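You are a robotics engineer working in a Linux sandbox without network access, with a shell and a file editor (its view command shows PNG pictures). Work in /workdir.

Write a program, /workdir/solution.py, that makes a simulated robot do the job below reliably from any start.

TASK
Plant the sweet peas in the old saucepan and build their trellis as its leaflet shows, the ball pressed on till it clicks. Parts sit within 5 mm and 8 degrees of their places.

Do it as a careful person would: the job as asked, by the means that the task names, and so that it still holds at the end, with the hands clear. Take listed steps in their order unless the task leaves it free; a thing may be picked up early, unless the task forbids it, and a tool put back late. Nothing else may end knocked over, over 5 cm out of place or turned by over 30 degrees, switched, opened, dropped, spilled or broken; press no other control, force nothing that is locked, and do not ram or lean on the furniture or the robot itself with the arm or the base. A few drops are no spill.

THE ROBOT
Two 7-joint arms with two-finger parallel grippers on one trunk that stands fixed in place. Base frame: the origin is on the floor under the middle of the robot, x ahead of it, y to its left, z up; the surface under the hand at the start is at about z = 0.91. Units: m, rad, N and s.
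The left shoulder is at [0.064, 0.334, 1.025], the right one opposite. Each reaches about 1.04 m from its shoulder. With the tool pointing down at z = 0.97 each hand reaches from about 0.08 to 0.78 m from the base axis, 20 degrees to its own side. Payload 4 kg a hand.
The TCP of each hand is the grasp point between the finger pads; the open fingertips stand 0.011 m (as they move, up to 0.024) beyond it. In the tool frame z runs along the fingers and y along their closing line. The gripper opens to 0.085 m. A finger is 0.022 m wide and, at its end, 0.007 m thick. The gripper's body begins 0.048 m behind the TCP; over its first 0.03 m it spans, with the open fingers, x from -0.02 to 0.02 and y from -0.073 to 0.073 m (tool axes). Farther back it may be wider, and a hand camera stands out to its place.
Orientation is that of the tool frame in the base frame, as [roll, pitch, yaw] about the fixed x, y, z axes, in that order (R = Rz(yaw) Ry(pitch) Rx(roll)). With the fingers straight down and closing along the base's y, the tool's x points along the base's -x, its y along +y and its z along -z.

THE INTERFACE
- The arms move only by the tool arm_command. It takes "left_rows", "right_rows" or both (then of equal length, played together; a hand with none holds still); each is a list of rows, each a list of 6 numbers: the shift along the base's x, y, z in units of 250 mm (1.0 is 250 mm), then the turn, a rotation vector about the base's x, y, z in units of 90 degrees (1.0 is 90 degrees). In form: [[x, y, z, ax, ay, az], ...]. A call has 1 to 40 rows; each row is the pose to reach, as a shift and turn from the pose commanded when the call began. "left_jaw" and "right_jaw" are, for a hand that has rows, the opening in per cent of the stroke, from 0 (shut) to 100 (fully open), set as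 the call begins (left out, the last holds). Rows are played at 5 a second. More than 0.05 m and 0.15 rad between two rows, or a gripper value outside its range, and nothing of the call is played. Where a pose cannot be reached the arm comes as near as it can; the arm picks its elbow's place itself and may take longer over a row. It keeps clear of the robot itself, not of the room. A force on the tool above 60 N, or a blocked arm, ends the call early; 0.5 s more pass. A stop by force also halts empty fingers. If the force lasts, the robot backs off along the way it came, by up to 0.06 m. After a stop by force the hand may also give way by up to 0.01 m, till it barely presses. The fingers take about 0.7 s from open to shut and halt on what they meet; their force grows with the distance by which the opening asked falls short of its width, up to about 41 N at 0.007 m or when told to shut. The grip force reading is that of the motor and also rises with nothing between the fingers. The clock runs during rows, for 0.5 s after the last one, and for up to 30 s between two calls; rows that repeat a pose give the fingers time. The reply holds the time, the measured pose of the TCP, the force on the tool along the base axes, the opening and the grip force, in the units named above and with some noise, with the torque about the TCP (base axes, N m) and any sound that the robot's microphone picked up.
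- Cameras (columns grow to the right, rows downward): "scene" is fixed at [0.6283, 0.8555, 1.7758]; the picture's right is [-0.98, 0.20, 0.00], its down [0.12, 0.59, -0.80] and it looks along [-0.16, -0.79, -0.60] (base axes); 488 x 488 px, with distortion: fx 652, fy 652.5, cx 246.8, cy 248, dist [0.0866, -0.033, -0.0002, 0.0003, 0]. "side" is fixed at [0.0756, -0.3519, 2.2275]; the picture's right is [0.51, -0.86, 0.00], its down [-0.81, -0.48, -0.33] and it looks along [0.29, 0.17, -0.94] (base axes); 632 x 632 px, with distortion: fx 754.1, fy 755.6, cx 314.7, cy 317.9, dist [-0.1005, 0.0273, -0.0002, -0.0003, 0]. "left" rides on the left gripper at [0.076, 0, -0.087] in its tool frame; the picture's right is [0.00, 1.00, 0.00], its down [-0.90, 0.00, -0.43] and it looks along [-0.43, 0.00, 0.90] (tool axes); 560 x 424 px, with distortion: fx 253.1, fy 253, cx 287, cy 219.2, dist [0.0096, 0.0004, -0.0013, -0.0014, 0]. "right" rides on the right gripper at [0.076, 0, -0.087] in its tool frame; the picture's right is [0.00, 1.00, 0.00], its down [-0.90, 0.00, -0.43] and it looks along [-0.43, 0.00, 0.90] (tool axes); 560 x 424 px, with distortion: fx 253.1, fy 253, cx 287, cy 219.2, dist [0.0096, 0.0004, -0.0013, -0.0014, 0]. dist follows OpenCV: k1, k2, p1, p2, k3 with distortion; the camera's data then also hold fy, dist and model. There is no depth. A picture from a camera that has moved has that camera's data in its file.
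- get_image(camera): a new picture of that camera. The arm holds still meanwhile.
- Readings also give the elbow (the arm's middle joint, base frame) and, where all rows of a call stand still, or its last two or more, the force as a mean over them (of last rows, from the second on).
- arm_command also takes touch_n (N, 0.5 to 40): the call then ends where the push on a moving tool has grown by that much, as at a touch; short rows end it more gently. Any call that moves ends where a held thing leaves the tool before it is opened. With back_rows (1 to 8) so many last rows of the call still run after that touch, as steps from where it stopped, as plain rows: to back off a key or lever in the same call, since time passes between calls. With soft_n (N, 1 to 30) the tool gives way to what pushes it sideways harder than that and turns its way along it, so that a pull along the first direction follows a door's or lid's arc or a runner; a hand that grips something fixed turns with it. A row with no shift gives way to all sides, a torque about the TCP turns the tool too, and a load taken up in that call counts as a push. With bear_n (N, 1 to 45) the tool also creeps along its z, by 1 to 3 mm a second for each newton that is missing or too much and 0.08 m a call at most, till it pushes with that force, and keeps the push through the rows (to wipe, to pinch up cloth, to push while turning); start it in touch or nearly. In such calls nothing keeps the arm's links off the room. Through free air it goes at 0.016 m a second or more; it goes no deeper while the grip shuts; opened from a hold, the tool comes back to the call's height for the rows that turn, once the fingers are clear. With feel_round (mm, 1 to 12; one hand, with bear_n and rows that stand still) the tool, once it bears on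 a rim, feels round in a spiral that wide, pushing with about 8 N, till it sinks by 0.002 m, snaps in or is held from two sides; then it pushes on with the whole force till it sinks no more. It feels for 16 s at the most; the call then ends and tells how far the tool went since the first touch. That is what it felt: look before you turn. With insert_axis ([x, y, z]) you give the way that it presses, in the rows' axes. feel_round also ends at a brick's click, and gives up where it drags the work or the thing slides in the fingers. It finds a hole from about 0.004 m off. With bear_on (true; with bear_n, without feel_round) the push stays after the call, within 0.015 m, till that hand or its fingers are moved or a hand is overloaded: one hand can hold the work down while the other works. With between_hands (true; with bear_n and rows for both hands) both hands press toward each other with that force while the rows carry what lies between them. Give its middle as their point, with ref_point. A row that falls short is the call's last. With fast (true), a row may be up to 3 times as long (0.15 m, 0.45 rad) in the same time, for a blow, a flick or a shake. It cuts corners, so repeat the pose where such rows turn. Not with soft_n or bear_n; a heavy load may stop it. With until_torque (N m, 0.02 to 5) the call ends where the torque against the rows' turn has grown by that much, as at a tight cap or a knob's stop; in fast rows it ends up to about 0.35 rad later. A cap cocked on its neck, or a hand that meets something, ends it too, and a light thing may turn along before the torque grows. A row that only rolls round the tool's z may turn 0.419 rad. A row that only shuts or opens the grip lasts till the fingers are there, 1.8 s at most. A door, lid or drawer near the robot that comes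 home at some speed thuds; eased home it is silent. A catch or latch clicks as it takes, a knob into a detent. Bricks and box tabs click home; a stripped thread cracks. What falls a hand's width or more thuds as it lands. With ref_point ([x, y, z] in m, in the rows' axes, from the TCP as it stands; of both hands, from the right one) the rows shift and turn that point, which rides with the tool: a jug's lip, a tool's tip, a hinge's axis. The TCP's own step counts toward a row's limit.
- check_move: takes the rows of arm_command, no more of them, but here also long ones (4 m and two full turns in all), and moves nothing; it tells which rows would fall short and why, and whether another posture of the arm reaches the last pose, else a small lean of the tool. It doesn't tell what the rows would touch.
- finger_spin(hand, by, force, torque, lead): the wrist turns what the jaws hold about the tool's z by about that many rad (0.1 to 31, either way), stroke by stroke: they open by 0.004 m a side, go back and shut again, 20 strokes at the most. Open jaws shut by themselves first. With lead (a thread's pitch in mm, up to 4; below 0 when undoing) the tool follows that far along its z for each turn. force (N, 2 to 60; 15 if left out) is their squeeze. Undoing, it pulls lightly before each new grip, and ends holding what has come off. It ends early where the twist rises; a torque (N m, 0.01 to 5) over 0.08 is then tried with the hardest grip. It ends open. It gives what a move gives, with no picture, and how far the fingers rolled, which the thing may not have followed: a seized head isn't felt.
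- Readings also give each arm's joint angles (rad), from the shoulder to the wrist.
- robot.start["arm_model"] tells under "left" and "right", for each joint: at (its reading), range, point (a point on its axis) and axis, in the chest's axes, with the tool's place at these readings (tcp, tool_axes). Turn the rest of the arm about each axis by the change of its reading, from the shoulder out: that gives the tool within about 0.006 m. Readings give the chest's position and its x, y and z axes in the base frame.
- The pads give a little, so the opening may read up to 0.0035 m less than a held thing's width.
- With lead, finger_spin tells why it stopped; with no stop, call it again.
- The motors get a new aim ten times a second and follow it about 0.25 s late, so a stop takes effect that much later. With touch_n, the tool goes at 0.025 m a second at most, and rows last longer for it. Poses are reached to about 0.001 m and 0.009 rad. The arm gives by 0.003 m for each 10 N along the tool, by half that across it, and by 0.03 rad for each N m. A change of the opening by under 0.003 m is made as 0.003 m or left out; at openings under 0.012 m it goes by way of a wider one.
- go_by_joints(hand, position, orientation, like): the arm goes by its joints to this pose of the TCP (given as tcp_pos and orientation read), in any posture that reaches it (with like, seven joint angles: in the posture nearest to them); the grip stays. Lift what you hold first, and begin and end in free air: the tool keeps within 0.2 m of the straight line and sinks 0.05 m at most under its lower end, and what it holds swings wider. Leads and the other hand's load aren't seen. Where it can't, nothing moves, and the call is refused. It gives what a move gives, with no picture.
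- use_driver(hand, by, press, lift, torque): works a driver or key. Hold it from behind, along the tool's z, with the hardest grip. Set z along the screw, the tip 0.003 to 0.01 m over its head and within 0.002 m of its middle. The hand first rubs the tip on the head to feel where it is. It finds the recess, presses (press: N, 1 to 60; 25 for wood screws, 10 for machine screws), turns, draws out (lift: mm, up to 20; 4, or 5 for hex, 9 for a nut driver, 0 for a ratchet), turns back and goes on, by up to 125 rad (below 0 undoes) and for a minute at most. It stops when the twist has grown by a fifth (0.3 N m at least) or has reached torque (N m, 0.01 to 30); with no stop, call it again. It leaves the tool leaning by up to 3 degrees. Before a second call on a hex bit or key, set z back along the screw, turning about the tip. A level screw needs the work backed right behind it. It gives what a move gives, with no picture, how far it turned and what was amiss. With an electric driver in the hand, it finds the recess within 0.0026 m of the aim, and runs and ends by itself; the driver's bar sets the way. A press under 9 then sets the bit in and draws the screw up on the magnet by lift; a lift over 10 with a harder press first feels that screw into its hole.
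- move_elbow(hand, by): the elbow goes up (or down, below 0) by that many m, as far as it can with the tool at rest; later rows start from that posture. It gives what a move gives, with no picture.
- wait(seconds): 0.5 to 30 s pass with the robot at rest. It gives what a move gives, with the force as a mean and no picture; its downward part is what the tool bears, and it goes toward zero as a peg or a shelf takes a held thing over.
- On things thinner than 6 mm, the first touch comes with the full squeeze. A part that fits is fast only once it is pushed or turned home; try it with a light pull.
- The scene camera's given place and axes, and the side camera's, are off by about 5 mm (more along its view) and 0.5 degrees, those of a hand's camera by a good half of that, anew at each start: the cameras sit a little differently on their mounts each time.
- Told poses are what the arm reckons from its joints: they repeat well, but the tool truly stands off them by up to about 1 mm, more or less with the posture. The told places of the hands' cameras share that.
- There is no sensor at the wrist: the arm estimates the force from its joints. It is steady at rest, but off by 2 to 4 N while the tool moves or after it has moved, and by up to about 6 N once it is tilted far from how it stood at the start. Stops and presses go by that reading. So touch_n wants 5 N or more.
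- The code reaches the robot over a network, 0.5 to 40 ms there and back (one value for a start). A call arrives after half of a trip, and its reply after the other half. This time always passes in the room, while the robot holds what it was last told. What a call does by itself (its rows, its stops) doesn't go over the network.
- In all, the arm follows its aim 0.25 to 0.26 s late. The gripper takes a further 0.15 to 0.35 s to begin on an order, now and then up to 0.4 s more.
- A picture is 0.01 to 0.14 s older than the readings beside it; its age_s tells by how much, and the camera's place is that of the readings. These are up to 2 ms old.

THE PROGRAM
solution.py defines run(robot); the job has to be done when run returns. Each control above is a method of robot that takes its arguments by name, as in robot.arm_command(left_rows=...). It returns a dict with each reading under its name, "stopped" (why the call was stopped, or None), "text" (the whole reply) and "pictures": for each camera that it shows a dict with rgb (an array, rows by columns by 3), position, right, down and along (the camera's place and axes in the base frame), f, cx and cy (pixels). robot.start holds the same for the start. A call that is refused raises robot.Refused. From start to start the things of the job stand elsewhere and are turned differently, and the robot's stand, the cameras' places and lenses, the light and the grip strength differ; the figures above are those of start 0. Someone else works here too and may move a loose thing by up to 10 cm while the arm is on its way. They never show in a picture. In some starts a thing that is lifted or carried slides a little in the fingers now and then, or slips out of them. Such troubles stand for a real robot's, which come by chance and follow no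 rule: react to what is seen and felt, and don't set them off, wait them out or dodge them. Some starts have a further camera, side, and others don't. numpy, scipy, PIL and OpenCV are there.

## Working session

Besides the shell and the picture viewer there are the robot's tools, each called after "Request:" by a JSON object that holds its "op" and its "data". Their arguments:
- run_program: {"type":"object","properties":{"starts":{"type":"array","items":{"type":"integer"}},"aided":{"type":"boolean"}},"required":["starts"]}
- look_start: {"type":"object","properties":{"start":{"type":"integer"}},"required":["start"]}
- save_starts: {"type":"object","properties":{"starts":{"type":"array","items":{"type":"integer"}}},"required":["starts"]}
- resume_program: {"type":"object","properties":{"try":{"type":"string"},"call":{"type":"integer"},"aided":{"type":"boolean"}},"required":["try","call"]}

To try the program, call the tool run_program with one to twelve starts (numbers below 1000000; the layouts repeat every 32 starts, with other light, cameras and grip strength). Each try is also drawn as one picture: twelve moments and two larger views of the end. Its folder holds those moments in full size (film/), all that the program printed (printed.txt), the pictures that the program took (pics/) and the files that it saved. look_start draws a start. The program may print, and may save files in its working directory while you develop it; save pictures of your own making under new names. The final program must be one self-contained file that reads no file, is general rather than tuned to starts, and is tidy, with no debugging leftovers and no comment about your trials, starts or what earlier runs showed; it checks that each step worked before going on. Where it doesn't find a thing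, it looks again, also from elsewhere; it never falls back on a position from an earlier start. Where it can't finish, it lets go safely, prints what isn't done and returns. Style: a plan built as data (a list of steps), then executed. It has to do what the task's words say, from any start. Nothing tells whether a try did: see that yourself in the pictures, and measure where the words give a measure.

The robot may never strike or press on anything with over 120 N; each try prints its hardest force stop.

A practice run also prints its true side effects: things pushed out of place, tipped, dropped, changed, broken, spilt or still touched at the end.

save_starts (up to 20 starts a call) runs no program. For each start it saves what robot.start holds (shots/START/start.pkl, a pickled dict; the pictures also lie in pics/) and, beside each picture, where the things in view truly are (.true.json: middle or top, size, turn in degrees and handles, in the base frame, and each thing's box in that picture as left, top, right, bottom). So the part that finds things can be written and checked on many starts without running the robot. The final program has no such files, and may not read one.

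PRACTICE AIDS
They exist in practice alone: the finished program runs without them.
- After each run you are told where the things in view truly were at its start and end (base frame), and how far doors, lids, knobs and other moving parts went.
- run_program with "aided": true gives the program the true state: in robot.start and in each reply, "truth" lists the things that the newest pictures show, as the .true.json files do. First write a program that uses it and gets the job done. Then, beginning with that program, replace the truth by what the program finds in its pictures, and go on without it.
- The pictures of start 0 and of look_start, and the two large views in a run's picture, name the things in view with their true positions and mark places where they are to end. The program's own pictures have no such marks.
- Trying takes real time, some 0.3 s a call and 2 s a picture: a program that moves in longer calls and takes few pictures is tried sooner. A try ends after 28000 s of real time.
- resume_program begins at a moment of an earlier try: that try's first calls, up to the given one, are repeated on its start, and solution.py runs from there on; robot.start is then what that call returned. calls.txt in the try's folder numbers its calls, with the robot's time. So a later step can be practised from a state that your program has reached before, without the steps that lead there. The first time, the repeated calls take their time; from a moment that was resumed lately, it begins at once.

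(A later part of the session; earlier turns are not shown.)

```bash
cd /workdir && cat src/f_mover.py
```

```text
# ---------------------------------------------------------------- moving

STROKE = 0.085
CAMERA = np.array([0.076, 0, -0.087])
LEVERS = np.array([0.7, 0.8, 0.55, 0.6, 0.3, 0.33, 0.12])    # how far each joint swings the hand, per rad
MARGIN = 0.01                                                # kept to spare on free paths
HAND_BULK = np.array([(0, 0, z, 0.046, 0.008) for z in (-0.12, -0.17, -0.22, -0.27)]
                     + [(0, y, z, r, 0.008) for z, r in ((-0.065, 0.04), (-0.012, 0.034)) for y in (-0.036, 0.036)]
                     + [(0.072, 0, -0.1, 0.034, 0.008), (0.055, 0, -0.155, 0.052, 0.008)])
NO_LOAD = np.zeros((0, 5))


def other(hand):
    return HANDS[hand == "left"]


def travel(a, b):
    return np.linalg.norm((a - b) * (LEVERS + 0.2), axis=-1)


def load_spheres(shape, in_tool):
    points = place(in_tool, shape.sparse)
    return np.c_[points, np.full((len(points), 2), (0.004, 0.006))]


def along(tools, spacing):
    """Tool poses on the straight ways between these, no farther apart than the spacing."""
    result = [tools[0]]
    for a, b in zip(tools, tools[1:]):
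        count = int(np.linalg.norm(difference(a, b) * (1, 1, 1, 0.2, 0.2, 0.2)) / spacing) + 1
        result += [between(a, b, (k + 1) / count) for k in range(count)]
    return np.array(result)


class Pathfinder:
    """Grows two trees of free ways in joint space till they meet, then straightens the path."""

    def __init__(self, arm, allowed, random):
        self.arm, self.allowed, self.random = arm, allowed, random

    @staticmethod
    def steps(a, b):
        return np.linspace(a, b, int(np.abs(b - a) @ LEVERS / 0.025) + 2)[1:]

    def free(self, a, b):
        postures = self.steps(a, b)
        return all(self.allowed(postures[k::4]).all() for k in (1, 3, 0, 2) if k < len(postures))

    def extend(self, tree, aim, branch=None):
        """Grow a branch (the nearest, if none is given) toward an aim; returns it, or None if it is stuck."""
        branch = branch or tree[travel(np.array([b[-1] for b in tree]), aim).argmin()]
        postures = self.steps(branch[-1], aim)
        for first in range(0, len(postures), 6):
            good = self.allowed(postures[first:first + 6])
            if not good.all():
                postures = postures[:int(0.75 * (first + good.argmin()))]
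                break
        if len(postures):
            tree.append(branch + [postures[-1]])
            return tree[-1]
        return None

    def sprout(self, end):
        """A tree that begins with the straight ways out of a tight spot."""
        tree, tool = [[end]], self.arm.forward(end[None])[0][0]
        for way in (Z, -tool[:3, 2], Z - tool[:3, 2], Z - X, Z + Y - X):
            branch = [end]
            for distance in (0.03, 0.07, 0.12, 0.18, 0.25):
                (aim,), (reached,) = self.arm.follow(branch[-1][None], shifted(tool, distance * unit(way)))
                branch = reached and self.arm.slack(aim) > 0.04 and self.extend(tree, aim, branch)
                if not branch or (branch[-1] != aim).any():
                    break
        return tree

    def between(self, start, goal):
        if self.free(start, goal):
            return [start, goal]
        trees = [self.sprout(start), self.sprout(goal)]
        for attempt in range(500):
            tree, facing = trees[attempt % 2], trees[1 - attempt % 2]
            near = tree[self.random.integers(len(tree))][-1]
            near = near + self.random.random() ** 2 * (facing[0][0] - near)
            aim = near + self.random.normal(0, self.random.uniform(0.05, 0.3 + attempt / 500), 7) * (1 - LEVERS / 2)
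            branch = self.extend(tree, np.clip(aim, self.arm.low + 0.06, self.arm.high - 0.06))
            answer = branch and self.extend(facing, branch[-1])
            if answer and (answer[-1] == branch[-1]).all():
                path = branch + answer[-2::-1]
                return self.straighten(path[::-1] if attempt % 2 else path)
        return None

    def straighten(self, path):
        for _ in range(3):
            short = [0]
            while short[-1] < len(path) - 1:
                short.append(next(k for k in range(len(path) - 1, short[-1], -1)
                                  if k == short[-1] + 1 or self.free(path[short[-1]], path[k])))
            path = [path[k] for k in short]
            for k in range(1, len(path) - 1):
                legs = travel(np.array(path[k - 1:k + 1]), np.array(path[k:k + 2]))
                straight = path[k - 1] + legs[0] / legs.sum() * (path[k + 1] - path[k - 1])
                for share in [0.5, 0.25] + [0.7 * joint for joint in np.eye(7)]:
                    nearer = path[k] + share * (straight - path[k])
                    worthwhile = travel(nearer, path[k]) > 0.04
                    if worthwhile and self.free(path[k - 1], nearer) and self.free(nearer, path[k + 1]):
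                        path[k] = nearer
        return path


class Mover:
    """The robot's readings, cameras and moves."""

    def __init__(self, robot, room):
        self.robot, self.room, self.readings = robot, room, robot.start
        self.arms = {hand: Arm(robot.start, hand) for hand in HANDS}
        self.mounts = {hand: np.eye(4) for hand in HANDS}
        self.loads = {hand: NO_LOAD for hand in HANDS}
        self.least_widths = {hand: 0.0 for hand in HANDS}
        self.snapped = False
        self.random = np.random.default_rng(0)

    def tool(self, hand):
        rotation = Rotation.from_euler("xyz", self.readings[hand + "_orientation"]).as_matrix()
        return pose(self.readings[hand + "_tcp_pos"], rotation)

    def posture(self, hand):
        return np.array(self.readings[hand + "_joint angles"])

    def width(self, hand):
        return float(np.clip(self.readings[hand + "_width"], 0, STROKE))

    def body(self, hand):
        return self.arms[hand].spheres(self.posture(hand)[None], hand_spheres(self.width(hand)))[0]

    def bulk(self, hand, postures=None):
        """The arm as a few large spheres, now or in each of these postures."""
        postures = self.posture(hand)[None] if postures is None else postures
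        return self.arms[hand].spheres(postures, np.vstack([HAND_BULK, self.loads[hand][::6] + (0, 0, 0, 0.01, 0)]))

    def view(self, hand):
        picture = self.robot.get_image(camera=hand)["pictures"][hand]
        return View(picture, hand, self.mounts[hand], np.vstack([self.body(h) for h in HANDS]))

    def take_load(self, hand, spheres):
        self.loads[hand] = spheres
        self.least_widths[hand] = self.width(hand) - 0.006 if len(spheres) else 0.0

    def call(self, control, **arguments):
        """Use a control of the robot; returns why it was stopped, if it was."""
        try:
            self.readings = getattr(self.robot, control)(**arguments)
        except self.robot.Refused as refusal:
            raise NoRoom(f"the robot refused a move: {refusal}") from refusal
        self.snapped |= bool(re.search("heard:.*(snap|click)", self.readings["text"]))
        for hand in HANDS:
            if len(self.loads[hand]) and ("left the tool" in (self.readings["stopped"] or "")
                                          or self.width(hand) < self.least_widths[hand]):
                self.take_load(hand, NO_LOAD)
                raise Slipped(f"the part slipped out of the {hand} hand")
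        return self.readings["stopped"]

    def jaw(self, hand, width):
        opening = float(np.clip(100 * width / STROKE, 0, 100))
        return self.call("arm_command", **{hand + "_rows": [[0.0] * 6], hand + "_jaw": opening})

    def line(self, hand, goal, speed=0.1, **options):
        """Move straight; returns why the move was stopped, if it was."""
        step = difference(self.tool(hand), goal)
        count = int(min(max(np.linalg.norm(step[:3]) / (0.2 * speed), np.linalg.norm(step[3:]) / 0.1), 39)) + 1
        rows = np.outer(np.arange(1, count + 1) / count, step / np.repeat([0.25, np.pi / 2], 3))
        return self.call("arm_command", **{hand + "_rows": rows.tolist()}, **options)

    def feel(self, hand, goal, speed, force=6):
        """Go to a pose unless something bears against it, through a passing rub; returns the way that is left."""
        left = np.inf
        for _ in range(6):
            touched = self.line(hand, goal, speed, touch_n=force)
            left, before = np.linalg.norm(difference(self.tool(hand), goal)[:3]), left
            if not touched:
                return 0.0
            if left < 0.002 or left > before - 0.001:
                break
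        return left

    def rise(self, hand, height):
        """Go straight up toward a height, as far as the arm and the room allow."""
        arm, start, posture = self.arms[hand], self.tool(hand), self.posture(hand)[None]
        at_tool = np.vstack([hand_spheres(self.width(hand)), self.loads[hand]])
        others, goal = np.vstack([self.bulk(other(hand))[0], MAST]), start

        def spare(q):
            return np.r_[self.room.gap(arm.spheres(q, at_tool)), apart(self.bulk(hand, q), others), arm.steadiness(q)]

        least = np.minimum(spare(posture), 0) - 0.002
        while goal[2, 3] < height:
            posture, (reached,) = arm.follow(posture, shifted(goal, 0.01 * Z))
            if not reached or arm.slack(posture) < 0.03 or (spare(posture) < least).any():
                break
            goal = shifted(goal, 0.01 * Z)
        if goal is not start:
            self.line(hand, goal)

    def routes(self, hand, tools, margin=0.0):
        """Arm postures along straight moves through these tool poses: (postures, room to spare)."""
        arm = self.arms[hand]
        tools = along(tools, 0.04)
        route = arm.postures(tools[0])[:, None]
        if apart(carry(tools, HAND_BULK), arm.column[:4]).min() < margin:
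            route = route[:0]
        for tool in tools[1:]:
            if len(route):
                q, reached = arm.follow(route[:, -1], tool)
                route = np.concatenate([route, q[:, None]], 1)[reached & (arm.slack(q) > 0.05)]
        if not len(route):
            return route, np.zeros(0)
        links = arm.link_spheres(arm.forward(route.reshape(-1, 7))[1])
        fixed = np.vstack([MAST, self.arms[other(hand)].column])
        spare = np.minimum(self.room.gap(links), apart(links, fixed)).reshape(route.shape[:2]).min(1)
        ease = np.minimum(0.15 * arm.slack(route), 0.1 * np.abs(route[..., 5])).min(1)    # a straight wrist is unsteady
        return route[spare > margin], np.minimum(spare, ease)[spare > margin]

    def path(self, hand, goal):
        """Postures from here to a goal, with free and straight ways between them in joint space."""
        arm, load = self.arms[hand], self.loads[hand]
        at_tool = np.vstack([hand_spheres(self.width(hand)), load])
        others = np.vstack([self.bulk(other(hand))[0], MAST])

        def spare(postures):
            """Room to the things and the robot; the hand stays off the table, and a load low over it."""
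            spheres, bulk = arm.spheres(postures, at_tool), self.bulk(hand, postures)
            robot = np.minimum(apart(bulk, others), apart(bulk[:, len(arm.LINKS):], arm.column[:4]))
            lowest = (spheres[..., 2] - spheres[..., 3])[:, len(arm.LINKS):].min(1)
            x, _, z = spheres[:, -len(load):, :3].mean(1).T
            return np.c_[self.room.gap(spheres), robot, arm.steadiness(postures) + unsteady, lowest - TABLE - 0.07,
                         np.minimum(x - front, TABLE + 0.52 - z) if len(load) else np.ones(len(x))]

        def allowed(postures):
            """Near an end that is itself tight, less room is asked for."""
            gained = widening * np.abs(postures[:, None] - ends) @ LEVERS
            return (spare(postures) > np.minimum((at_ends + gained[..., None]).min(1), MARGIN)).all(1)

        ends = np.array([self.posture(hand), goal])
        for widening, inset, unsteady in ((0.06, 0.06, 0), (0.06, 0.06, 1), (0.02, 0.02, 1), (0.008, -0.06, 1)):
            front = self.room.back - TABLE_DEPTH + inset
            at_ends = spare(ends) - (0.002, 0.002, 0.002, 0.01, 0.02)
            path = Pathfinder(arm, allowed, self.random).between(*ends)
            if path:
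                return path
        return None

    def swing(self, hand, start, goal):
        """Go by the joints, in nearly straight pieces: round a long bend the robot would choose a way of its own."""
        postures, largest = np.linspace(start, goal, 5), np.abs(goal - start).max()
        if largest < 0.003:
            return
        tools = self.arms[hand].forward(postures)[0]
        straight = carry(between(tools[0], tools[-1], 0.5)[None], HAND_BULK)
        bend = np.linalg.norm(carry(tools[2:3], HAND_BULK) - straight, axis=2).max()
        if bend < 0.008 + max(self.room.gap(self.bulk(hand, postures)).min(), 0) / 2 and largest < 0.8:
            with warnings.catch_warnings():
                warnings.filterwarnings("ignore", "Gimbal lock")
                orientation = Rotation.from_matrix(tools[-1, :3, :3]).as_euler("xyz").tolist()
            try:
                stopped = self.call("go_by_joints", hand=hand, position=tools[-1, :3, 3].tolist(),
                                    orientation=orientation, like=goal.tolist())
            except NoRoom:
                stopped = largest < 0.15 and self.line(hand, tools[-1])
            if stopped:
                raise Trouble(f"the {hand} arm was {stopped}")
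            if largest < 0.15 or np.abs(difference(self.tool(hand), tools[-1])).max() < 0.03:
                return
        halts = start + np.outer((0.5, 0.4, 0.6, 0.3, 0.7), goal - start)
        halt = halts[np.minimum(self.arms[hand].steadiness(halts), MARGIN).argmax()]
        self.swing(hand, start, halt)
        self.swing(hand, halt, goal)

    def go(self, hand, route, may_ask=True, lookout=lambda: None):
        """Go to the first posture of a route, with a lookout before each leg; the other arm makes way for all of it."""
        sweep = np.vstack(self.bulk(hand, route))
        if apart(self.bulk(other(hand)), sweep) < MARGIN and may_ask:
            self.make_way(other(hand), sweep)
        path = self.path(hand, route[0])
        if path is None and may_ask:
            self.make_way(other(hand), np.vstack(self.bulk(hand, np.linspace(self.posture(hand), route[0], 6))))
            path = self.path(hand, route[0])
        if path is None:
            raise NoRoom(f"no free way for the {hand} arm")
        for start, goal in zip(path, path[1:]):
            lookout()
            self.swing(hand, start, goal)

    def take_up(self, hand, options, sweep=NO_LOAD, may_ask=False):
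        """Go to one of these (cost, tool pose), the cheapest with the way there counted in."""
        at_tool = np.vstack([hand_spheres(self.width(hand)), self.loads[hand]])
        others = np.vstack([MAST, sweep] + ([] if may_ask else [self.bulk(other(hand))[0]]))
        found, count = [], 0
        for cost, tool in options:
            if apart(carry(tool[None], HAND_BULK), others) > MARGIN \
                    and self.room.gap(carry(tool[None], at_tool)) > 1.5 * MARGIN:
                routes, spare = self.routes(hand, [tool], MARGIN)
                if len(routes):
                    clear = np.minimum(apart(self.bulk(hand, routes[:, 0]), others),
                                       self.arms[hand].steadiness(routes[:, 0]) + MARGIN / 2)
                    costs = cost + travel(routes[:, 0], self.posture(hand)) - 20 * np.minimum(spare, clear)
                    if clear.max() > 1.5 * MARGIN:
                        best = np.where(clear > 1.5 * MARGIN, costs, np.inf).argmin()
                        found.append((costs[best], routes[best]))
                        count += 1
            if count == 40:
                break
        for _, route in sorted(found, key=lambda option: option[0])[:3]:
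            try:
                return self.go(hand, route, may_ask)
            except NoRoom:
                continue
        raise NoRoom(f"no free place for the {hand} hand")

    def make_way(self, hand, sweep):
        side, here = SIDES[hand], self.tool(hand)
        tools = [shifted(pointing(azimuth, tilt, above), (x, side * y, z)) for x, y, z, azimuth, tilt, above
                 in product((0.24, 0.33), (0.2, 0.3, 0.4), np.arange(1.12, 1.7, 0.12), (-40, 0, 40), (15, 60), (0, 1))]
        tools += [shifted(here, (-x, side * y, z)) for x, y, z in product((0, 0.06, 0.12), repeat=3)]
        options = [(np.linalg.norm(difference(here, tool) * (2, 2, 2, 0.5, 0.5, 0.5)), tool) for tool in tools]
        options.sort(key=lambda option: option[0])
        try:
            self.take_up(hand, options, sweep + (0, 0, 0, 0.03, 0))
        except NoRoom:
            self.take_up(hand, options, sweep)

    def rise_clear(self, hand):
        """Lift a hand above all that may stand on the table, with a free choice of the arm's posture."""
        tool = self.tool(hand)
        rises = [(x, SIDES[hand] * y, max(self.room.floor + 0.05 - tool[2, 3], 0))
                 for x, y in product((0, -0.03, 0.03), repeat=2)]
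        self.take_up(hand, [(20 * np.hypot(*rise[:2]), shifted(tool @ turn(Y, -tilt), rise))
                            for rise, tilt in product(rises, (20, 35))], may_ask=True)

    def park(self, hand):
        """Take a hand well clear of everything."""
        things = [np.c_[place(t.frame, t.shape.sparse[::10]), np.full((len(t.shape.sparse[::10]), 2), (0.05, 0))]
                  for t in self.room.things if t.frame is not None]
        if things and apart(self.bulk(hand), np.vstack(things)) < 0:
            self.make_way(hand, np.vstack(things))

    def watch(self, hand, points, distance, dislike, ignore=()):
        """A list with a view of these points, by the other hand if this one is full; empty if it can't get there."""
        hand = other(hand) if len(self.loads[hand]) else hand
        try:
            self.aim_camera(hand, points, distance, dislike, ignore=ignore, may_ask=not len(self.loads[other(hand)]))
        except Slipped:
            raise
        except Trouble as trouble:
            print(f"One look is left out: {trouble}.")
            return []
        return [self.view(hand)]

    def aim_camera(self, hand, points, distance, dislike, sweep=NO_LOAD, ignore=(), may_ask=False):
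        """Turn a camera on these points from a direction that is little disliked and that nothing blocks."""
        points = np.reshape(points, (-1, 3))
        middle = (points.min(0) + points.max(0)) / 2
        blocking = self.bulk(other(hand))[0, :0 if may_ask else None] if sweep is NO_LOAD else self.body(other(hand))
        here = self.tool(hand)
        options = []
        for azimuth, elevation, farther in product(range(0, 360, 15), (10, 25, 40, 55, 70), (1, 1.3, 1.7)):
            toward = polar(np.cos(np.radians(elevation)), azimuth, np.sin(np.radians(elevation)))
            eye = middle + farther * distance * toward
            if np.linalg.norm(eye - self.arms[hand].shoulder) > 0.9 or dislike(azimuth, elevation) > 10:
                continue
            hidden = 1 - self.room.in_sight(eye, points, np.vstack([blocking, MAST]), ignore).mean()
            for roll in range(0, 360, 90):
                tool = pointing(azimuth + 180, 90 - elevation, False) @ turn(Z, roll) @ turn(Y, 10)
                tool = shifted(tool, eye - place(tool, CAMERA))
                cost = dislike(azimuth, elevation) + 8 * hidden + 3 * (farther - 1)
                options.append((cost + 0.3 * np.linalg.norm(difference(here, tool)[3:]), tool))
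        self.take_up(hand, sorted(options, key=lambda option: option[0]), sweep, may_ask)
```

```bash
cd /workdir && cat src/c_vision.py; cat tmp/replay.py tmp/le2.py tmp/show.py tmp/sl.py
```

```text
# ---------------------------------------------------------------- seeing

# colour: (hue, half width of the hues, least saturation)
HUES = {"brown": (28, 13, 0.15), "wood": (28, 7, 0.33), "straw": (55, 20, 0.2), "brass": (46, 8, 0.32),
        "yellow": (51, 15, 0.4), "green": (108, 30, 0.24), "blue": (217, 20, 0.26)}


def ramp(value, middle, width):
    return np.clip((value - middle) / width + 0.5, 0, 1)


def sample(image, uv, outside=0):
    uv = np.asarray(uv, np.float32)
    return cv2.remap(image, uv[..., 0], uv[..., 1], cv2.INTER_LINEAR, borderValue=outside)


def camera_pose(picture):
    axes = np.array([picture["right"], picture["down"], picture["along"]], float).T
    return pose(picture["position"], Rotation.from_matrix(axes).as_matrix())


class View:
    """One picture, with its camera's pose and the part of it that the robot does not cover."""

    def __init__(self, picture, hand, correction, spheres):
        self.hand = hand
        self.told = camera_pose(picture)
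        self.frame = self.told @ correction
        self.focal = np.array([picture["f"], picture.get("fy", picture["f"])])
        self.centre = np.array([picture["cx"], picture["cy"]])
        self.dist = np.asarray(picture.get("dist", np.zeros(5)), float)
        image = cv2.GaussianBlur(np.asarray(picture["rgb"], np.float32), (0, 0), 0.7)
        usable = image[(image.min(2) > 25) & (image.max(2) < 245)]
        self.image = image / np.median(usable / usable.mean(1, keepdims=True), 0)
        self.hsv = cv2.cvtColor(self.image / 255, cv2.COLOR_RGB2HSV)
        self.maps = {}
        self.free = self.uncovered(spheres)
        self.depth = np.full(self.free.shape, 9.0, np.float32)

    def rays(self, uv):
        """Directions of these pixels in the base frame."""
        lens = np.array([[self.focal[0], 0, self.centre[0]], [0, self.focal[1], self.centre[1]], [0, 0, 1]])
        flat = cv2.undistortPoints(np.reshape(uv, (-1, 1, 2)).astype(float), lens, self.dist)[:, 0]
        return unit(np.c_[flat, np.ones(len(flat))]) @ self.frame[:3, :3].T

    def uncovered(self, spheres):
        height, width = self.image.shape[:2]
        grid = np.stack(np.meshgrid(np.arange(1.5, width, 4), np.arange(1.5, height, 4)), -1)
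        towards = spheres[:, :3] - self.frame[:3, 3]
        distance, radius = np.linalg.norm(towards, axis=1), spheres[:, 3] + 0.001
        apart = distance > radius + 0.005
        limit = np.sqrt(distance[apart] ** 2 - radius[apart] ** 2)
        hidden = (self.rays(grid).astype(np.float32) @ towards[apart].T.astype(np.float32) > limit).any(1)
        free = cv2.resize(np.float32(~hidden).reshape(grid.shape[:2]), (width, height))
        return cv2.erode(np.float32(free > 0.5), np.ones((7, 7)), borderValue=0)

    def project(self, points, frame=None):
        local = place(inverse(self.frame if frame is None else frame), points)
        depth = local[..., 2]
        x, y = np.clip(local[..., :2] / np.maximum(depth, 0.01)[..., None], -2, 2).T
        k1, k2, p1, p2, k3 = self.dist
        r2 = x * x + y * y
        scale = 1 + r2 * (k1 + r2 * (k2 + r2 * k3))
        bent = np.array([x * scale + 2 * p1 * x * y + p2 * (r2 + 2 * x * x),
                         y * scale + p1 * (r2 + 2 * y * y) + 2 * p2 * x * y]).T
        return np.where(depth[..., None] > 0.01, bent * self.focal + self.centre, -999.0), depth

    def colour(self, name):
        """How much each pixel looks like this colour; white and black count relative to their neighbours."""
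        if name not in self.maps:
            hue, saturation, value = self.hsv.transpose(2, 0, 1)
            if name == "white":
                result = np.log(self.image.min(2) + 12) / 1.1
            elif name == "black":
                result = -np.log(self.image.mean(2) + 6) / 0.9
            else:
                middle, width, least = HUES[name]
                off = np.abs((hue - middle + 180) % 360 - 180)
                result = ramp(width, off, 0.7 * width) * ramp(saturation, least, 0.2) * ramp(value, 0.06, 0.05)
            self.maps[name] = result.astype(np.float32)
        return self.maps[name]

    def heed(self, things):
        """Note how far off these things are at each pixel, for they hide what lies behind them."""
        height, width = np.array(self.free.shape) // 3 + 1
        nearest = np.full((height, width), 9.0, np.float32)
        for thing in things:
            uv, depth = self.project(place(thing.frame, thing.shape.cloud))
            u, v = np.floor(uv / 3).astype(int).T
            inside = (u >= 0) & (u < width) & (v >= 0) & (v < height)
            np.minimum.at(nearest, (v[inside], u[inside]), depth[inside])
        self.depth = cv2.resize(cv2.erode(nearest, np.ones((3, 3))), None, fx=3, fy=3, interpolation=cv2.INTER_NEAREST)

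    def shows(self, uv, depth):
        return sample(self.free, uv) * (sample(self.depth, uv) > np.asarray(depth) - 0.012)


def outline(shape, frame, view, camera):
    """Points on a shape's outline in a view (in the shape's frame), their outward normals and colours."""
    covered = np.zeros(view.free.shape, np.uint8)
    points, normals, colours = [np.zeros((0, 3))], [np.zeros((0, 2))], []
    for colour, corners in shape.pieces:
        uv, depth = view.project(place(frame, corners), camera)
        if depth.min() < 0.02:
            continue
        hull = cv2.convexHull(uv.astype(np.float32), returnPoints=False)[:, 0]
        after = np.roll(hull, -1)
        sides = uv[after] - uv[hull]
        lengths = np.linalg.norm(sides, axis=1) + 1e-9
        marks = np.arange(1.0, lengths.sum(), 2.0)
        side = np.searchsorted(np.cumsum(lengths), marks)
        share = ((np.cumsum(lengths)[side] - marks) / lengths[side])[:, None]
        points.append(corners[hull[side]] * share + corners[after[side]] * (1 - share))
        normals.append(sides[side, ::-1] * (1, -1) / lengths[side, None])
        colours += [colour] * len(side)
        cv2.fillConvexPoly(covered, np.round(uv[hull] * 16).astype(np.int32), 255, shift=4)
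    points, normals, colours = np.vstack(points), np.vstack(normals), np.array(colours)
    if len(points):
        uv, depth = view.project(place(frame, points), camera)
        keep = (sample(covered, [uv + 2.2 * normals])[0] < 40) & (view.shows([uv], [depth])[0] > 0.9)
        points, normals, colours = points[keep], normals[keep], colours[keep]
    return points, normals, colours


def edges(view, uv, normals, colours, reach):
    """How far along each normal (pixels) the colour really ends, and how clearly."""
    offsets = np.arange(-reach - 2.5, reach + 2.6, 0.5)
    lines = uv[:, None] + offsets[:, None] * normals[:, None]
    likeness = np.zeros(lines.shape[:2], np.float32)
    for name in set(colours):
        likeness[colours == name] = sample(view.colour(name), lines[colours == name])
    inside = (likeness[:, :-10] + likeness[:, 2:-8]) / 2
    beyond = (likeness[:, 10:] + likeness[:, 8:-2]) / 2
    free = sample(view.free, lines)
    step = np.clip(inside - beyond, 0, 1) * np.minimum(free[:, :-10], free[:, 10:])
    pixels = sample(view.image, lines)
    slope = np.linalg.norm(pixels[:, 4:] - pixels[:, :-4], axis=2)
    before, at, behind = slope[:, 2:-4], slope[:, 3:-3], slope[:, 4:-2]
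    peak = (at >= before) & (at > behind)
    score = step * peak * np.sqrt(at) * np.exp(-0.5 * (offsets[5:-5] / reach) ** 2)
    best = np.arange(len(uv)), score.argmax(1)
    bend = np.minimum(before[best] + behind[best] - 2 * at[best], -1e-6)
    found = offsets[5:-5][best[1]] + 0.25 * (before[best] - behind[best]) / bend
    return found, np.where(score[best] > 0, ramp(step[best], 0.25, 0.3), 0)


@dataclass
class Guess:
    """Where a shape is thought to be, how sure that is (shift and turn in a pivot's axes), and how well it fits."""
    shape: Shape
    frame: np.ndarray
    doubt: tuple
    pivot: np.ndarray = None
    match: list = field(default_factory=list)
    count: list = field(default_factory=list)

    @property
    def quality(self):
        """The best share of the outline that one view confirms."""
        return max([m / max(c, 30) for m, c in zip(self.match, self.count)], default=0.0)

    @property
    def share(self):
        """The share of the outline that all views together confirm."""
        return sum(self.match) / (sum(self.count) + 20)


POSTURE_DOUBT = (0.0006, 0.0006, 0.0006, 0.002, 0.002, 0.002)
MOUNT_DOUBT = (0.004, 0.004, 0.004, 0.008, 0.008, 0.008)
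COARSE, FINE = (10, 6, 4, 2.5, 2.5), (4, 4, 2.5)       # how far off (pixels) an edge is looked for, round by round


def fit(guesses, views, reaches=COARSE, calibrate=False):
    """Move the guesses till their outlines lie on the pictures' edges. Returns the cameras' mount corrections."""
    first_view, first_mount = 6 * len(guesses), 6 * (len(guesses) + len(views))
    first_blur = first_mount + 6 * len(HANDS)
    doubt = np.concatenate([g.doubt for g in guesses] + [POSTURE_DOUBT] * len(views)
                           + [np.multiply(MOUNT_DOUBT, 1 if calibrate else 1e-3)] * len(HANDS)
                           + [[0.3] * (len(guesses) * len(views))])
    state = np.zeros(len(doubt))
    starts = [g.frame for g in guesses]
    pivots = [pose(g.frame[:3, 3]) if g.pivot is None else g.pivot for g in guesses]

    def camera(j):
        mount = first_mount + 6 * HANDS.index(views[j].hand)
        own = first_view + 6 * j
        return views[j].frame @ twist(state[mount:mount + 6] + state[own:own + 6]), own, mount

    for reach in reaches:
        marks = []
        for (i, guess), (j, view) in product(enumerate(guesses), enumerate(views)):
            points, normals, colours = outline(guess.shape, guess.frame, view, camera(j)[0])
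            if len(points):
                uv = view.project(place(guess.frame, points), camera(j)[0])[0]
                found, clear = edges(view, uv, normals, colours, reach * guess.shape.rough ** 0.7 // 0.5 * 0.5)
                marks.append((i, j, points, normals, (uv * normals).sum(1) + found, clear))
        for _ in range(4):
            normal, gradient = np.diag(doubt ** -2.0), -state / doubt ** 2
            for guess in guesses:
                guess.match, guess.count = [0.0] * len(views), [0] * len(views)
            for i, j, points, normals, wanted, clear in marks:
                guess, (frame, own, mount) = guesses[i], camera(j)
                blur = first_blur + i * len(views) + j
                world = place(guess.frame, points)
                local = place(inverse(frame), world)
                miss = wanted - (views[j].project(world, frame)[0] * normals).sum(1) - state[blur]
                pull = normals * views[j].focal / local[:, 2:]
                pull = np.c_[pull, -(pull * local[:, :2]).sum(1) / local[:, 2]]
                pivot = pivots[i] @ pose(state[6 * i:6 * i + 3])
                at_pivot = pull @ frame[:3, :3].T @ pivot[:3, :3]
                rows = np.zeros((len(points), len(state)))
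                rows[:, 6 * i:6 * i + 6] = np.c_[at_pivot, np.cross(place(inverse(pivot), world), at_pivot)]
                rows[:, own:own + 6] = rows[:, mount:mount + 6] = -np.c_[pull, np.cross(local, pull)]
                rows[:, blur] = 1
                spread = 0.22 * reach * guess.shape.rough
                weight = clear / (1 + (miss / spread) ** 2) ** 2 / (spread + 0.3) ** 2 / guess.shape.rough
                normal += rows.T @ (rows * weight[:, None])
                gradient += rows.T @ (weight * miss)
                guess.match[j] = float((clear * (np.abs(miss) < 1.2 * guess.shape.rough)).sum())
                guess.count[j] = len(points)
            state += np.linalg.solve(normal, gradient)
            for i, guess in enumerate(guesses):
                guess.frame = pivots[i] @ twist(state[6 * i:6 * i + 6]) @ inverse(pivots[i]) @ starts[i]
    return {hand: twist(state[first_mount + 6 * k:first_mount + 6 * k + 6]) for k, hand in enumerate(HANDS)}


def probes(shape, frame):
    """Points in a resting shape and just beside it, as (colour, point, weight)."""
    random = np.random.default_rng(1)
    cloud = place(frame, shape.cloud)
    around = cloud[random.integers(len(cloud), size=1500)] + [polar(0.009, a) for a in random.uniform(0, 360, 1500)]
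    around = around[cKDTree(cloud[:, :2]).query(around[:, :2])[0] > 0.006]
    result = []
    for colour, pieces in shape.inner.items():
        inner = thin_out(place(frame, np.vstack(pieces)), 0.002)
        outer = around[cKDTree(inner).query(around)[0] < 0.017]
        for points, sign in ((inner, 1), (outer, -1)):
            points = points[random.permutation(len(points))[:70]]
            result += [(colour, point, sign / len(points) / len(shape.inner)) for point in points]
    return result


def search(shape, rests, yaws, views, area, number=4):
    """The likeliest poses of a shape that rests in one of these ways, as (score, pose), the best first."""
    cell, layer = 0.003, 0.008
    (x0, x1), (y0, y1) = area
    xs, ys = np.arange(x0, x1, cell), np.arange(y0, y1, cell)
    reach = int(max(np.linalg.norm(place(rest, shape.sparse)[:, :2], axis=1).max() for rest in rests) / cell) + 8
    grid = np.stack(np.meshgrid(x0 + cell * np.arange(-reach, len(xs) + reach),
                                y0 + cell * np.arange(-reach, len(ys) + reach), indexing="ij"), -1)
    layers = {}

    def seen_at(colour, level):
        if (colour, level) not in layers:
            total, weight = 0, 0
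            for view in views:
                uv, depth = view.project(np.dstack([grid, np.full(grid.shape[:2], level * layer)]))
                likeness = view.colour(colour)
                if colour not in HUES:
                    likeness = np.clip(1.5 * (likeness - cv2.GaussianBlur(likeness, (0, 0), 12)), 0, 0.8)
                free = view.shows(uv, depth)
                total, weight = total + free * sample(likeness, uv), weight + free
            layers[colour, level] = total / np.maximum(weight + 0.3, 1)
        return layers[colour, level]

    best, choice = np.full((len(xs), len(ys)), -1.0), np.zeros((len(xs), len(ys)), int)
    frames = []
    for rest in rests:
        marks = probes(shape, rest)
        for yaw in yaws:
            score = np.zeros(best.shape, np.float32)
            points = place(turn(Z, yaw), [point for _, point, _ in marks])
            for (colour, _, weight), (x, y, z) in zip(marks, points):
                i, j = reach + round(x / cell), reach + round(y / cell)
                score += weight * seen_at(colour, round(z / layer))[i:i + len(xs), j:j + len(ys)]
            choice[score > best] = len(frames)
            best = np.maximum(best, score)
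            frames.append(turn(Z, yaw) @ rest)
    found = []
    for _ in range(number):
        i, j = np.unravel_index(best.argmax(), best.shape)
        found.append((float(best[i, j]), shifted(frames[choice[i, j]], (xs[i], ys[j], 0))))
        best[max(i - 11, 0):i + 12, max(j - 11, 0):j + 12] = -1
    return found


def search_fingers(shape, pads, frame, views, number=3):
    """The likeliest poses of a shape that may have slid or turned between two pads (y is their closing line)."""
    steps = np.arange(-0.024, 0.025, 0.003)
    slides = np.array(list(product(steps, [0], steps))) @ pads[:3, :3].T
    turned = [pads @ turn(Y, degrees) @ inverse(pads) @ frame for degrees in range(-90, 91, 3)]
    scores, seen = np.zeros((2, len(turned), len(slides)))
    for (k, candidate), view in product(enumerate(turned), views):
        points, normals, colours = (values[::4] for values in outline(shape, candidate, view, view.frame))
        for name in set(colours):
            uv = view.project(place(candidate, points[colours == name]) + slides[:, None])[0]
            inner, outer = uv - 3 * normals[colours == name], uv + 3 * normals[colours == name]
            free = sample(view.free, inner) * sample(view.free, outer)
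            step = sample(view.colour(name), inner) - sample(view.colour(name), outer)
            scores[k] += (free * np.clip(step, 0, 0.7)).sum(1)
            seen[k] += free.sum(1)
    scores, found = scores / (seen + 15), []
    for _ in range(number):
        k, best = np.unravel_index(scores.argmax(), scores.shape)
        found.append(shifted(turned[k], slides[best]))
        scores[max(k - 2, 0):k + 3, np.linalg.norm(slides - slides[best], axis=1) < 0.005] = -1
    return found
"""rebuild a Gardener and views of a logged run"""
from show import *
from pantrack import moves
def gardener(run,state,start_no):
    F=NS(start=cam.start(start_no%32),Refused=Exception); G=Gardener(F); st=pickle.load(open(state,'rb')); G.mover.mounts=st['mounts']; G.room.floor,G.room.wall,G.room.back=st['room']
    for t,(f,p,l),k in zip(G.room.things,st['things'],st['slots']): t.frame,t.placed,t.looks,t.slot=f,p,getattr(sol,l),None if k is None else RACK_SLOTS[k]
    return G
def views_at(G,run,calls):
    out=[]; k=0
    for n,name,a,r in moves(run):
        if name!='get_image': G.mover.readings=r; continue
        k+=1
        if n in calls:
            h=a['camera']; v=View(cam.load(pic_file('/workdir/runs/'+run,k,h)[0]),h,G.mover.mounts[h],np.vstack([G.mover.body(x) for x in HANDS])); v.number=n; out.append(v)
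    return out
from replay import *
import re,sys
run=sys.argv[1]; L=open(f'/workdir/runs/{run}/log.txt').read()
i=L.index('FORCED DROP label'); n0=int(re.findall(r'#(\d+)',L[i:])[0]); m=re.search(r'== label done at call (\d+)',L[i:]); n1=int(m.group(1))
G=gardener(run,f'/workdir/runs/{run}/state_{n1}.pkl',int(run.split('start')[1])); lab=[t for t in G.room.things if t.shape is LABEL][0]
old=lab.frame; V=views_at(G,run,range(n0,n1+1))[-3:]; lab.frame=None
ok=G.eyes.find(lab,V,around(old,0.15),True)
tr=re.findall(r'False label: (.*)',L[i:])
print(run,len(V),ok,ok and (np.round(place(lab.frame,LABEL.middle)-place(old,LABEL.middle),4),round(float(lab.frame[:3,2]@old[:3,2]),2),round(G.eyes.writing_lead(lab.frame,V),3)),tr[:1])
"""show.py RUN TAGGLOB... : overlays of saved fits"""
import glob,pickle,sys
from dev import *
import sol
from types import SimpleNamespace as NS
def pic_file(run,n,h):
    l=[f for f in sorted(glob.glob(f'{run}/pics/*.png')) if '/000_' not in f]
    if '005_' in run: n=[1,2,6,8,10,12,14,17,20,22,25,28,32].index(n)+1
    assert h in l[n-1],(n,h,l[n-1])
    return [l[n-1]]
def load_fit(f,run=None):
    d=pickle.load(open(f,'rb')); run=run or f.rsplit('/',1)[0]; V=[]
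    if not glob.glob(run+'/pics'): run=run.rsplit('/',1)[0]
    for n,h,frame,free in d['views']:
        v=View(cam.load(pic_file(run,n,h)[0]),h,np.eye(4),np.array([[0,0,-5,0.01,0]])); v.frame=frame; v.free=np.unpackbits(free).reshape(v.free.shape).astype(np.float32); v.number=n; V.append(v)
    d['views']=V; d['shapes']=[getattr(sol,b[0],None) for b in d['before']]
    d['known']=[NS(name=n,shape=getattr(sol,s),frame=fr) for n,s,fr in d['things'] if fr is not None and not any(np.allclose(fr,b[1]) for b in d['before'])]
    for v in V: v.heed(d['known'])
    return d
def fitpic(v,items,size=620):
    im=draw(v,items,3,True); k=size/max(im.shape[:2]); im=cv2.resize(im,None,fx=k,fy=k,interpolation=cv2.INTER_AREA if k<1 else cv2.INTER_CUBIC)
    if v.frame[2,1]<0: im=cv2.rotate(im,cv2.ROTATE_180)
    cv2.putText(im,f'{v.number}{v.hand[0]}',(5,18),0,0.6,(0,255,255),2); return im
if __name__=='__main__':
    run=glob.glob(f'/workdir/runs/{sys.argv[1]}*')[0]; ims=[]
    for t in sys.argv[2:]:
        for f in sorted(glob.glob(f'{run}/**/fit_{t}*.pkl',recursive=True)):
            d=load_fit(f); ims+=[fitpic(v,list(zip(d['shapes'],d['after'])),460) for v in d['views']]
    mont.mont(ims,4 if len(ims)>3 else len(ims))
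from pantrack import moves
import glob,re,numpy as np
for log in sorted(glob.glob('/workdir/runs/0[2-5]*_start*/log.txt')):
    L=open(log).read()
    if 'FORCED' in L: continue
    for m in re.finditer(r'The (.*) has slipped out',L):
        ch=re.findall(r'choose (.*) at',L[:m.start()])
        run=log.split('/')[-2]; n=int(re.findall(r'#(\d+)',L[m.end():])[0])
        M=[x for x in moves(run) if x[0]<n and x[1]!='get_image']
        h='right' if ' right ' in ch[-1] else 'left'
        M=M[-9:]
        print(run,ch[-1].replace('aside False leeway','lw'),'|',' '.join(f"{x[1][0]}{1000*x[3][h+'_width']:.1f}" for x in M if (x[2].get('hand')==h or h+'_rows' in x[2])))
```

```bash
cd /workdir && grep -n -i -E "label|slip|Step|#(19|20|21)[0-9] " runs/051_start147/log.txt | cut -c1-220 | sed -n 1,80p; ls runs/051_start147 | grep state | head -20
```

```text
9:   label: err[0.8 -0.6 -0.0] true z[0.915, 1.01] tilt 0 yaw -108.0 (mine -107.7)
123:choose label right aside False leeway 0 w 0.016 tilt 32 az 0 above 0 at [ 0.4789 -0.5066  0.915 ]
130:The label has slipped out of the fingers.
133:  fit 169_confirm_56: LABEL [0.1 0.0 0.0|-0.0 0.0 -0.0] 65/65,90/90,12/12
134:   False label: err[0.7 0.6 -0.0] true z[0.91, 0.915] tilt 90 yaw -97.0 (mine -249.0)
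135:== label done at call 169 t 248 cpu 44
136:choose label right aside True leeway 0 w 0.016 tilt 75 az 0 above 0 at [ 0.4038 -0.3316  0.9122]
138:  fit 175_confirm_57: LABEL [0.2 0.2 -0.0|-0.0 -0.2 0.3] 164/164
145:  fit 195_confirm_58: LABEL [-0.0 -0.0 -0.0|-0.0 -0.1 0.0] 162/163,72/73,45/61
146:   False label: err[1.5 0.3 -0.4] true z[0.91, 0.915] tilt 90 yaw -130.0 (mine -115.3)
147:== label done at call 195 t 323 cpu 98
148:choose label right aside True leeway 0 w 0.016 tilt 75 az 0 above 0 at [ 0.3867 -0.3977  0.9122]
149:  #196 t333 r arm jaw=35 p[ 0.3266 -0.2432  1.0792] F[ 2.5 -0.3  2.7] w0.0296 g0  
150:  fit 201_confirm_59: LABEL [0.1 -0.2 0.0|0.0 0.0 0.7] 2/165
151:The label is not where it was; looking for it.
152:choose label left aside False leeway 0 w 0.0044 tilt 75 az 90 above 0 at [0.2774 0.1694 0.918 ]
153:  #212 t360 l arm jaw=22 p[0.2971 0.1105 1.041 ] F[2.3 1.5 0.7] w0.0181 g0  
154:  fit 218_confirm_60: LABEL [-1.2 0.7 0.0|-0.5 -0.4 -0.1] 130/159
158:Step 'stand the label in its slot': the fingers did not close on the label.
159:choose label left aside False leeway 0 w 0.0044 tilt 75 az 90 above 0 at [0.2366 0.1283 0.9176]
161:  fit 243_confirm_61: LABEL [0.1 -0.0 0.0|0.0 -0.0 0.2] 115/159
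165:Step 'stand the label in its slot': the fingers did not close on the label.
166:choose label left aside False leeway 0 w 0.0044 tilt 75 az 90 above 0 at [0.3027 0.2046 0.918 ]
168:  fit 271_confirm_62: LABEL [0.3 -1.3 0.0|-0.4 -0.4 0.2] 111/159
172:Step 'stand the label in its slot': the fingers did not close on the label.
173:choose label left aside False leeway 0 w 0.0044 tilt 75 az 90 above 0 at [0.2402 0.1315 0.9177]
175:  fit 293_confirm_63: LABEL [-0.2 -0.1 0.0|0.0 -0.0 -0.2] 112/160
179:Step 'stand the label in its slot': the fingers did not close on the label.
180:choose label left aside False leeway 0 w 0.0044 tilt 75 az 90 above 0 at [0.3025 0.2041 0.918 ]
182:  fit 320_confirm_64: LABEL [0.8 -0.8 0.0|-0.0 0.1 0.0] 111/159
183:choose label left aside False leeway 0 w 0.0044 tilt 75 az 90 above 0 at [0.3001 0.1991 0.918 ]
185:  fit 323_confirm_65: LABEL [-0.0 0.0 0.0|-0.5 -0.4 -0.1] 113/159
189:Step 'stand the label in its slot': the fingers did not close on the label.
190:Giving up: step 'stand the label in its slot' keeps failing.
191:Not done: stand the label in its slot; stand cane 1 in its ferrule; stand cane 2 in its ferrule; stand cane 3 in its ferrule; slide on the blue hoop; slide on the white hoop; set the dome on the canes; press on the b
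state_115.pkl
state_145.pkl
state_169.pkl
state_195.pkl
state_53.pkl
state_86.pkl
```

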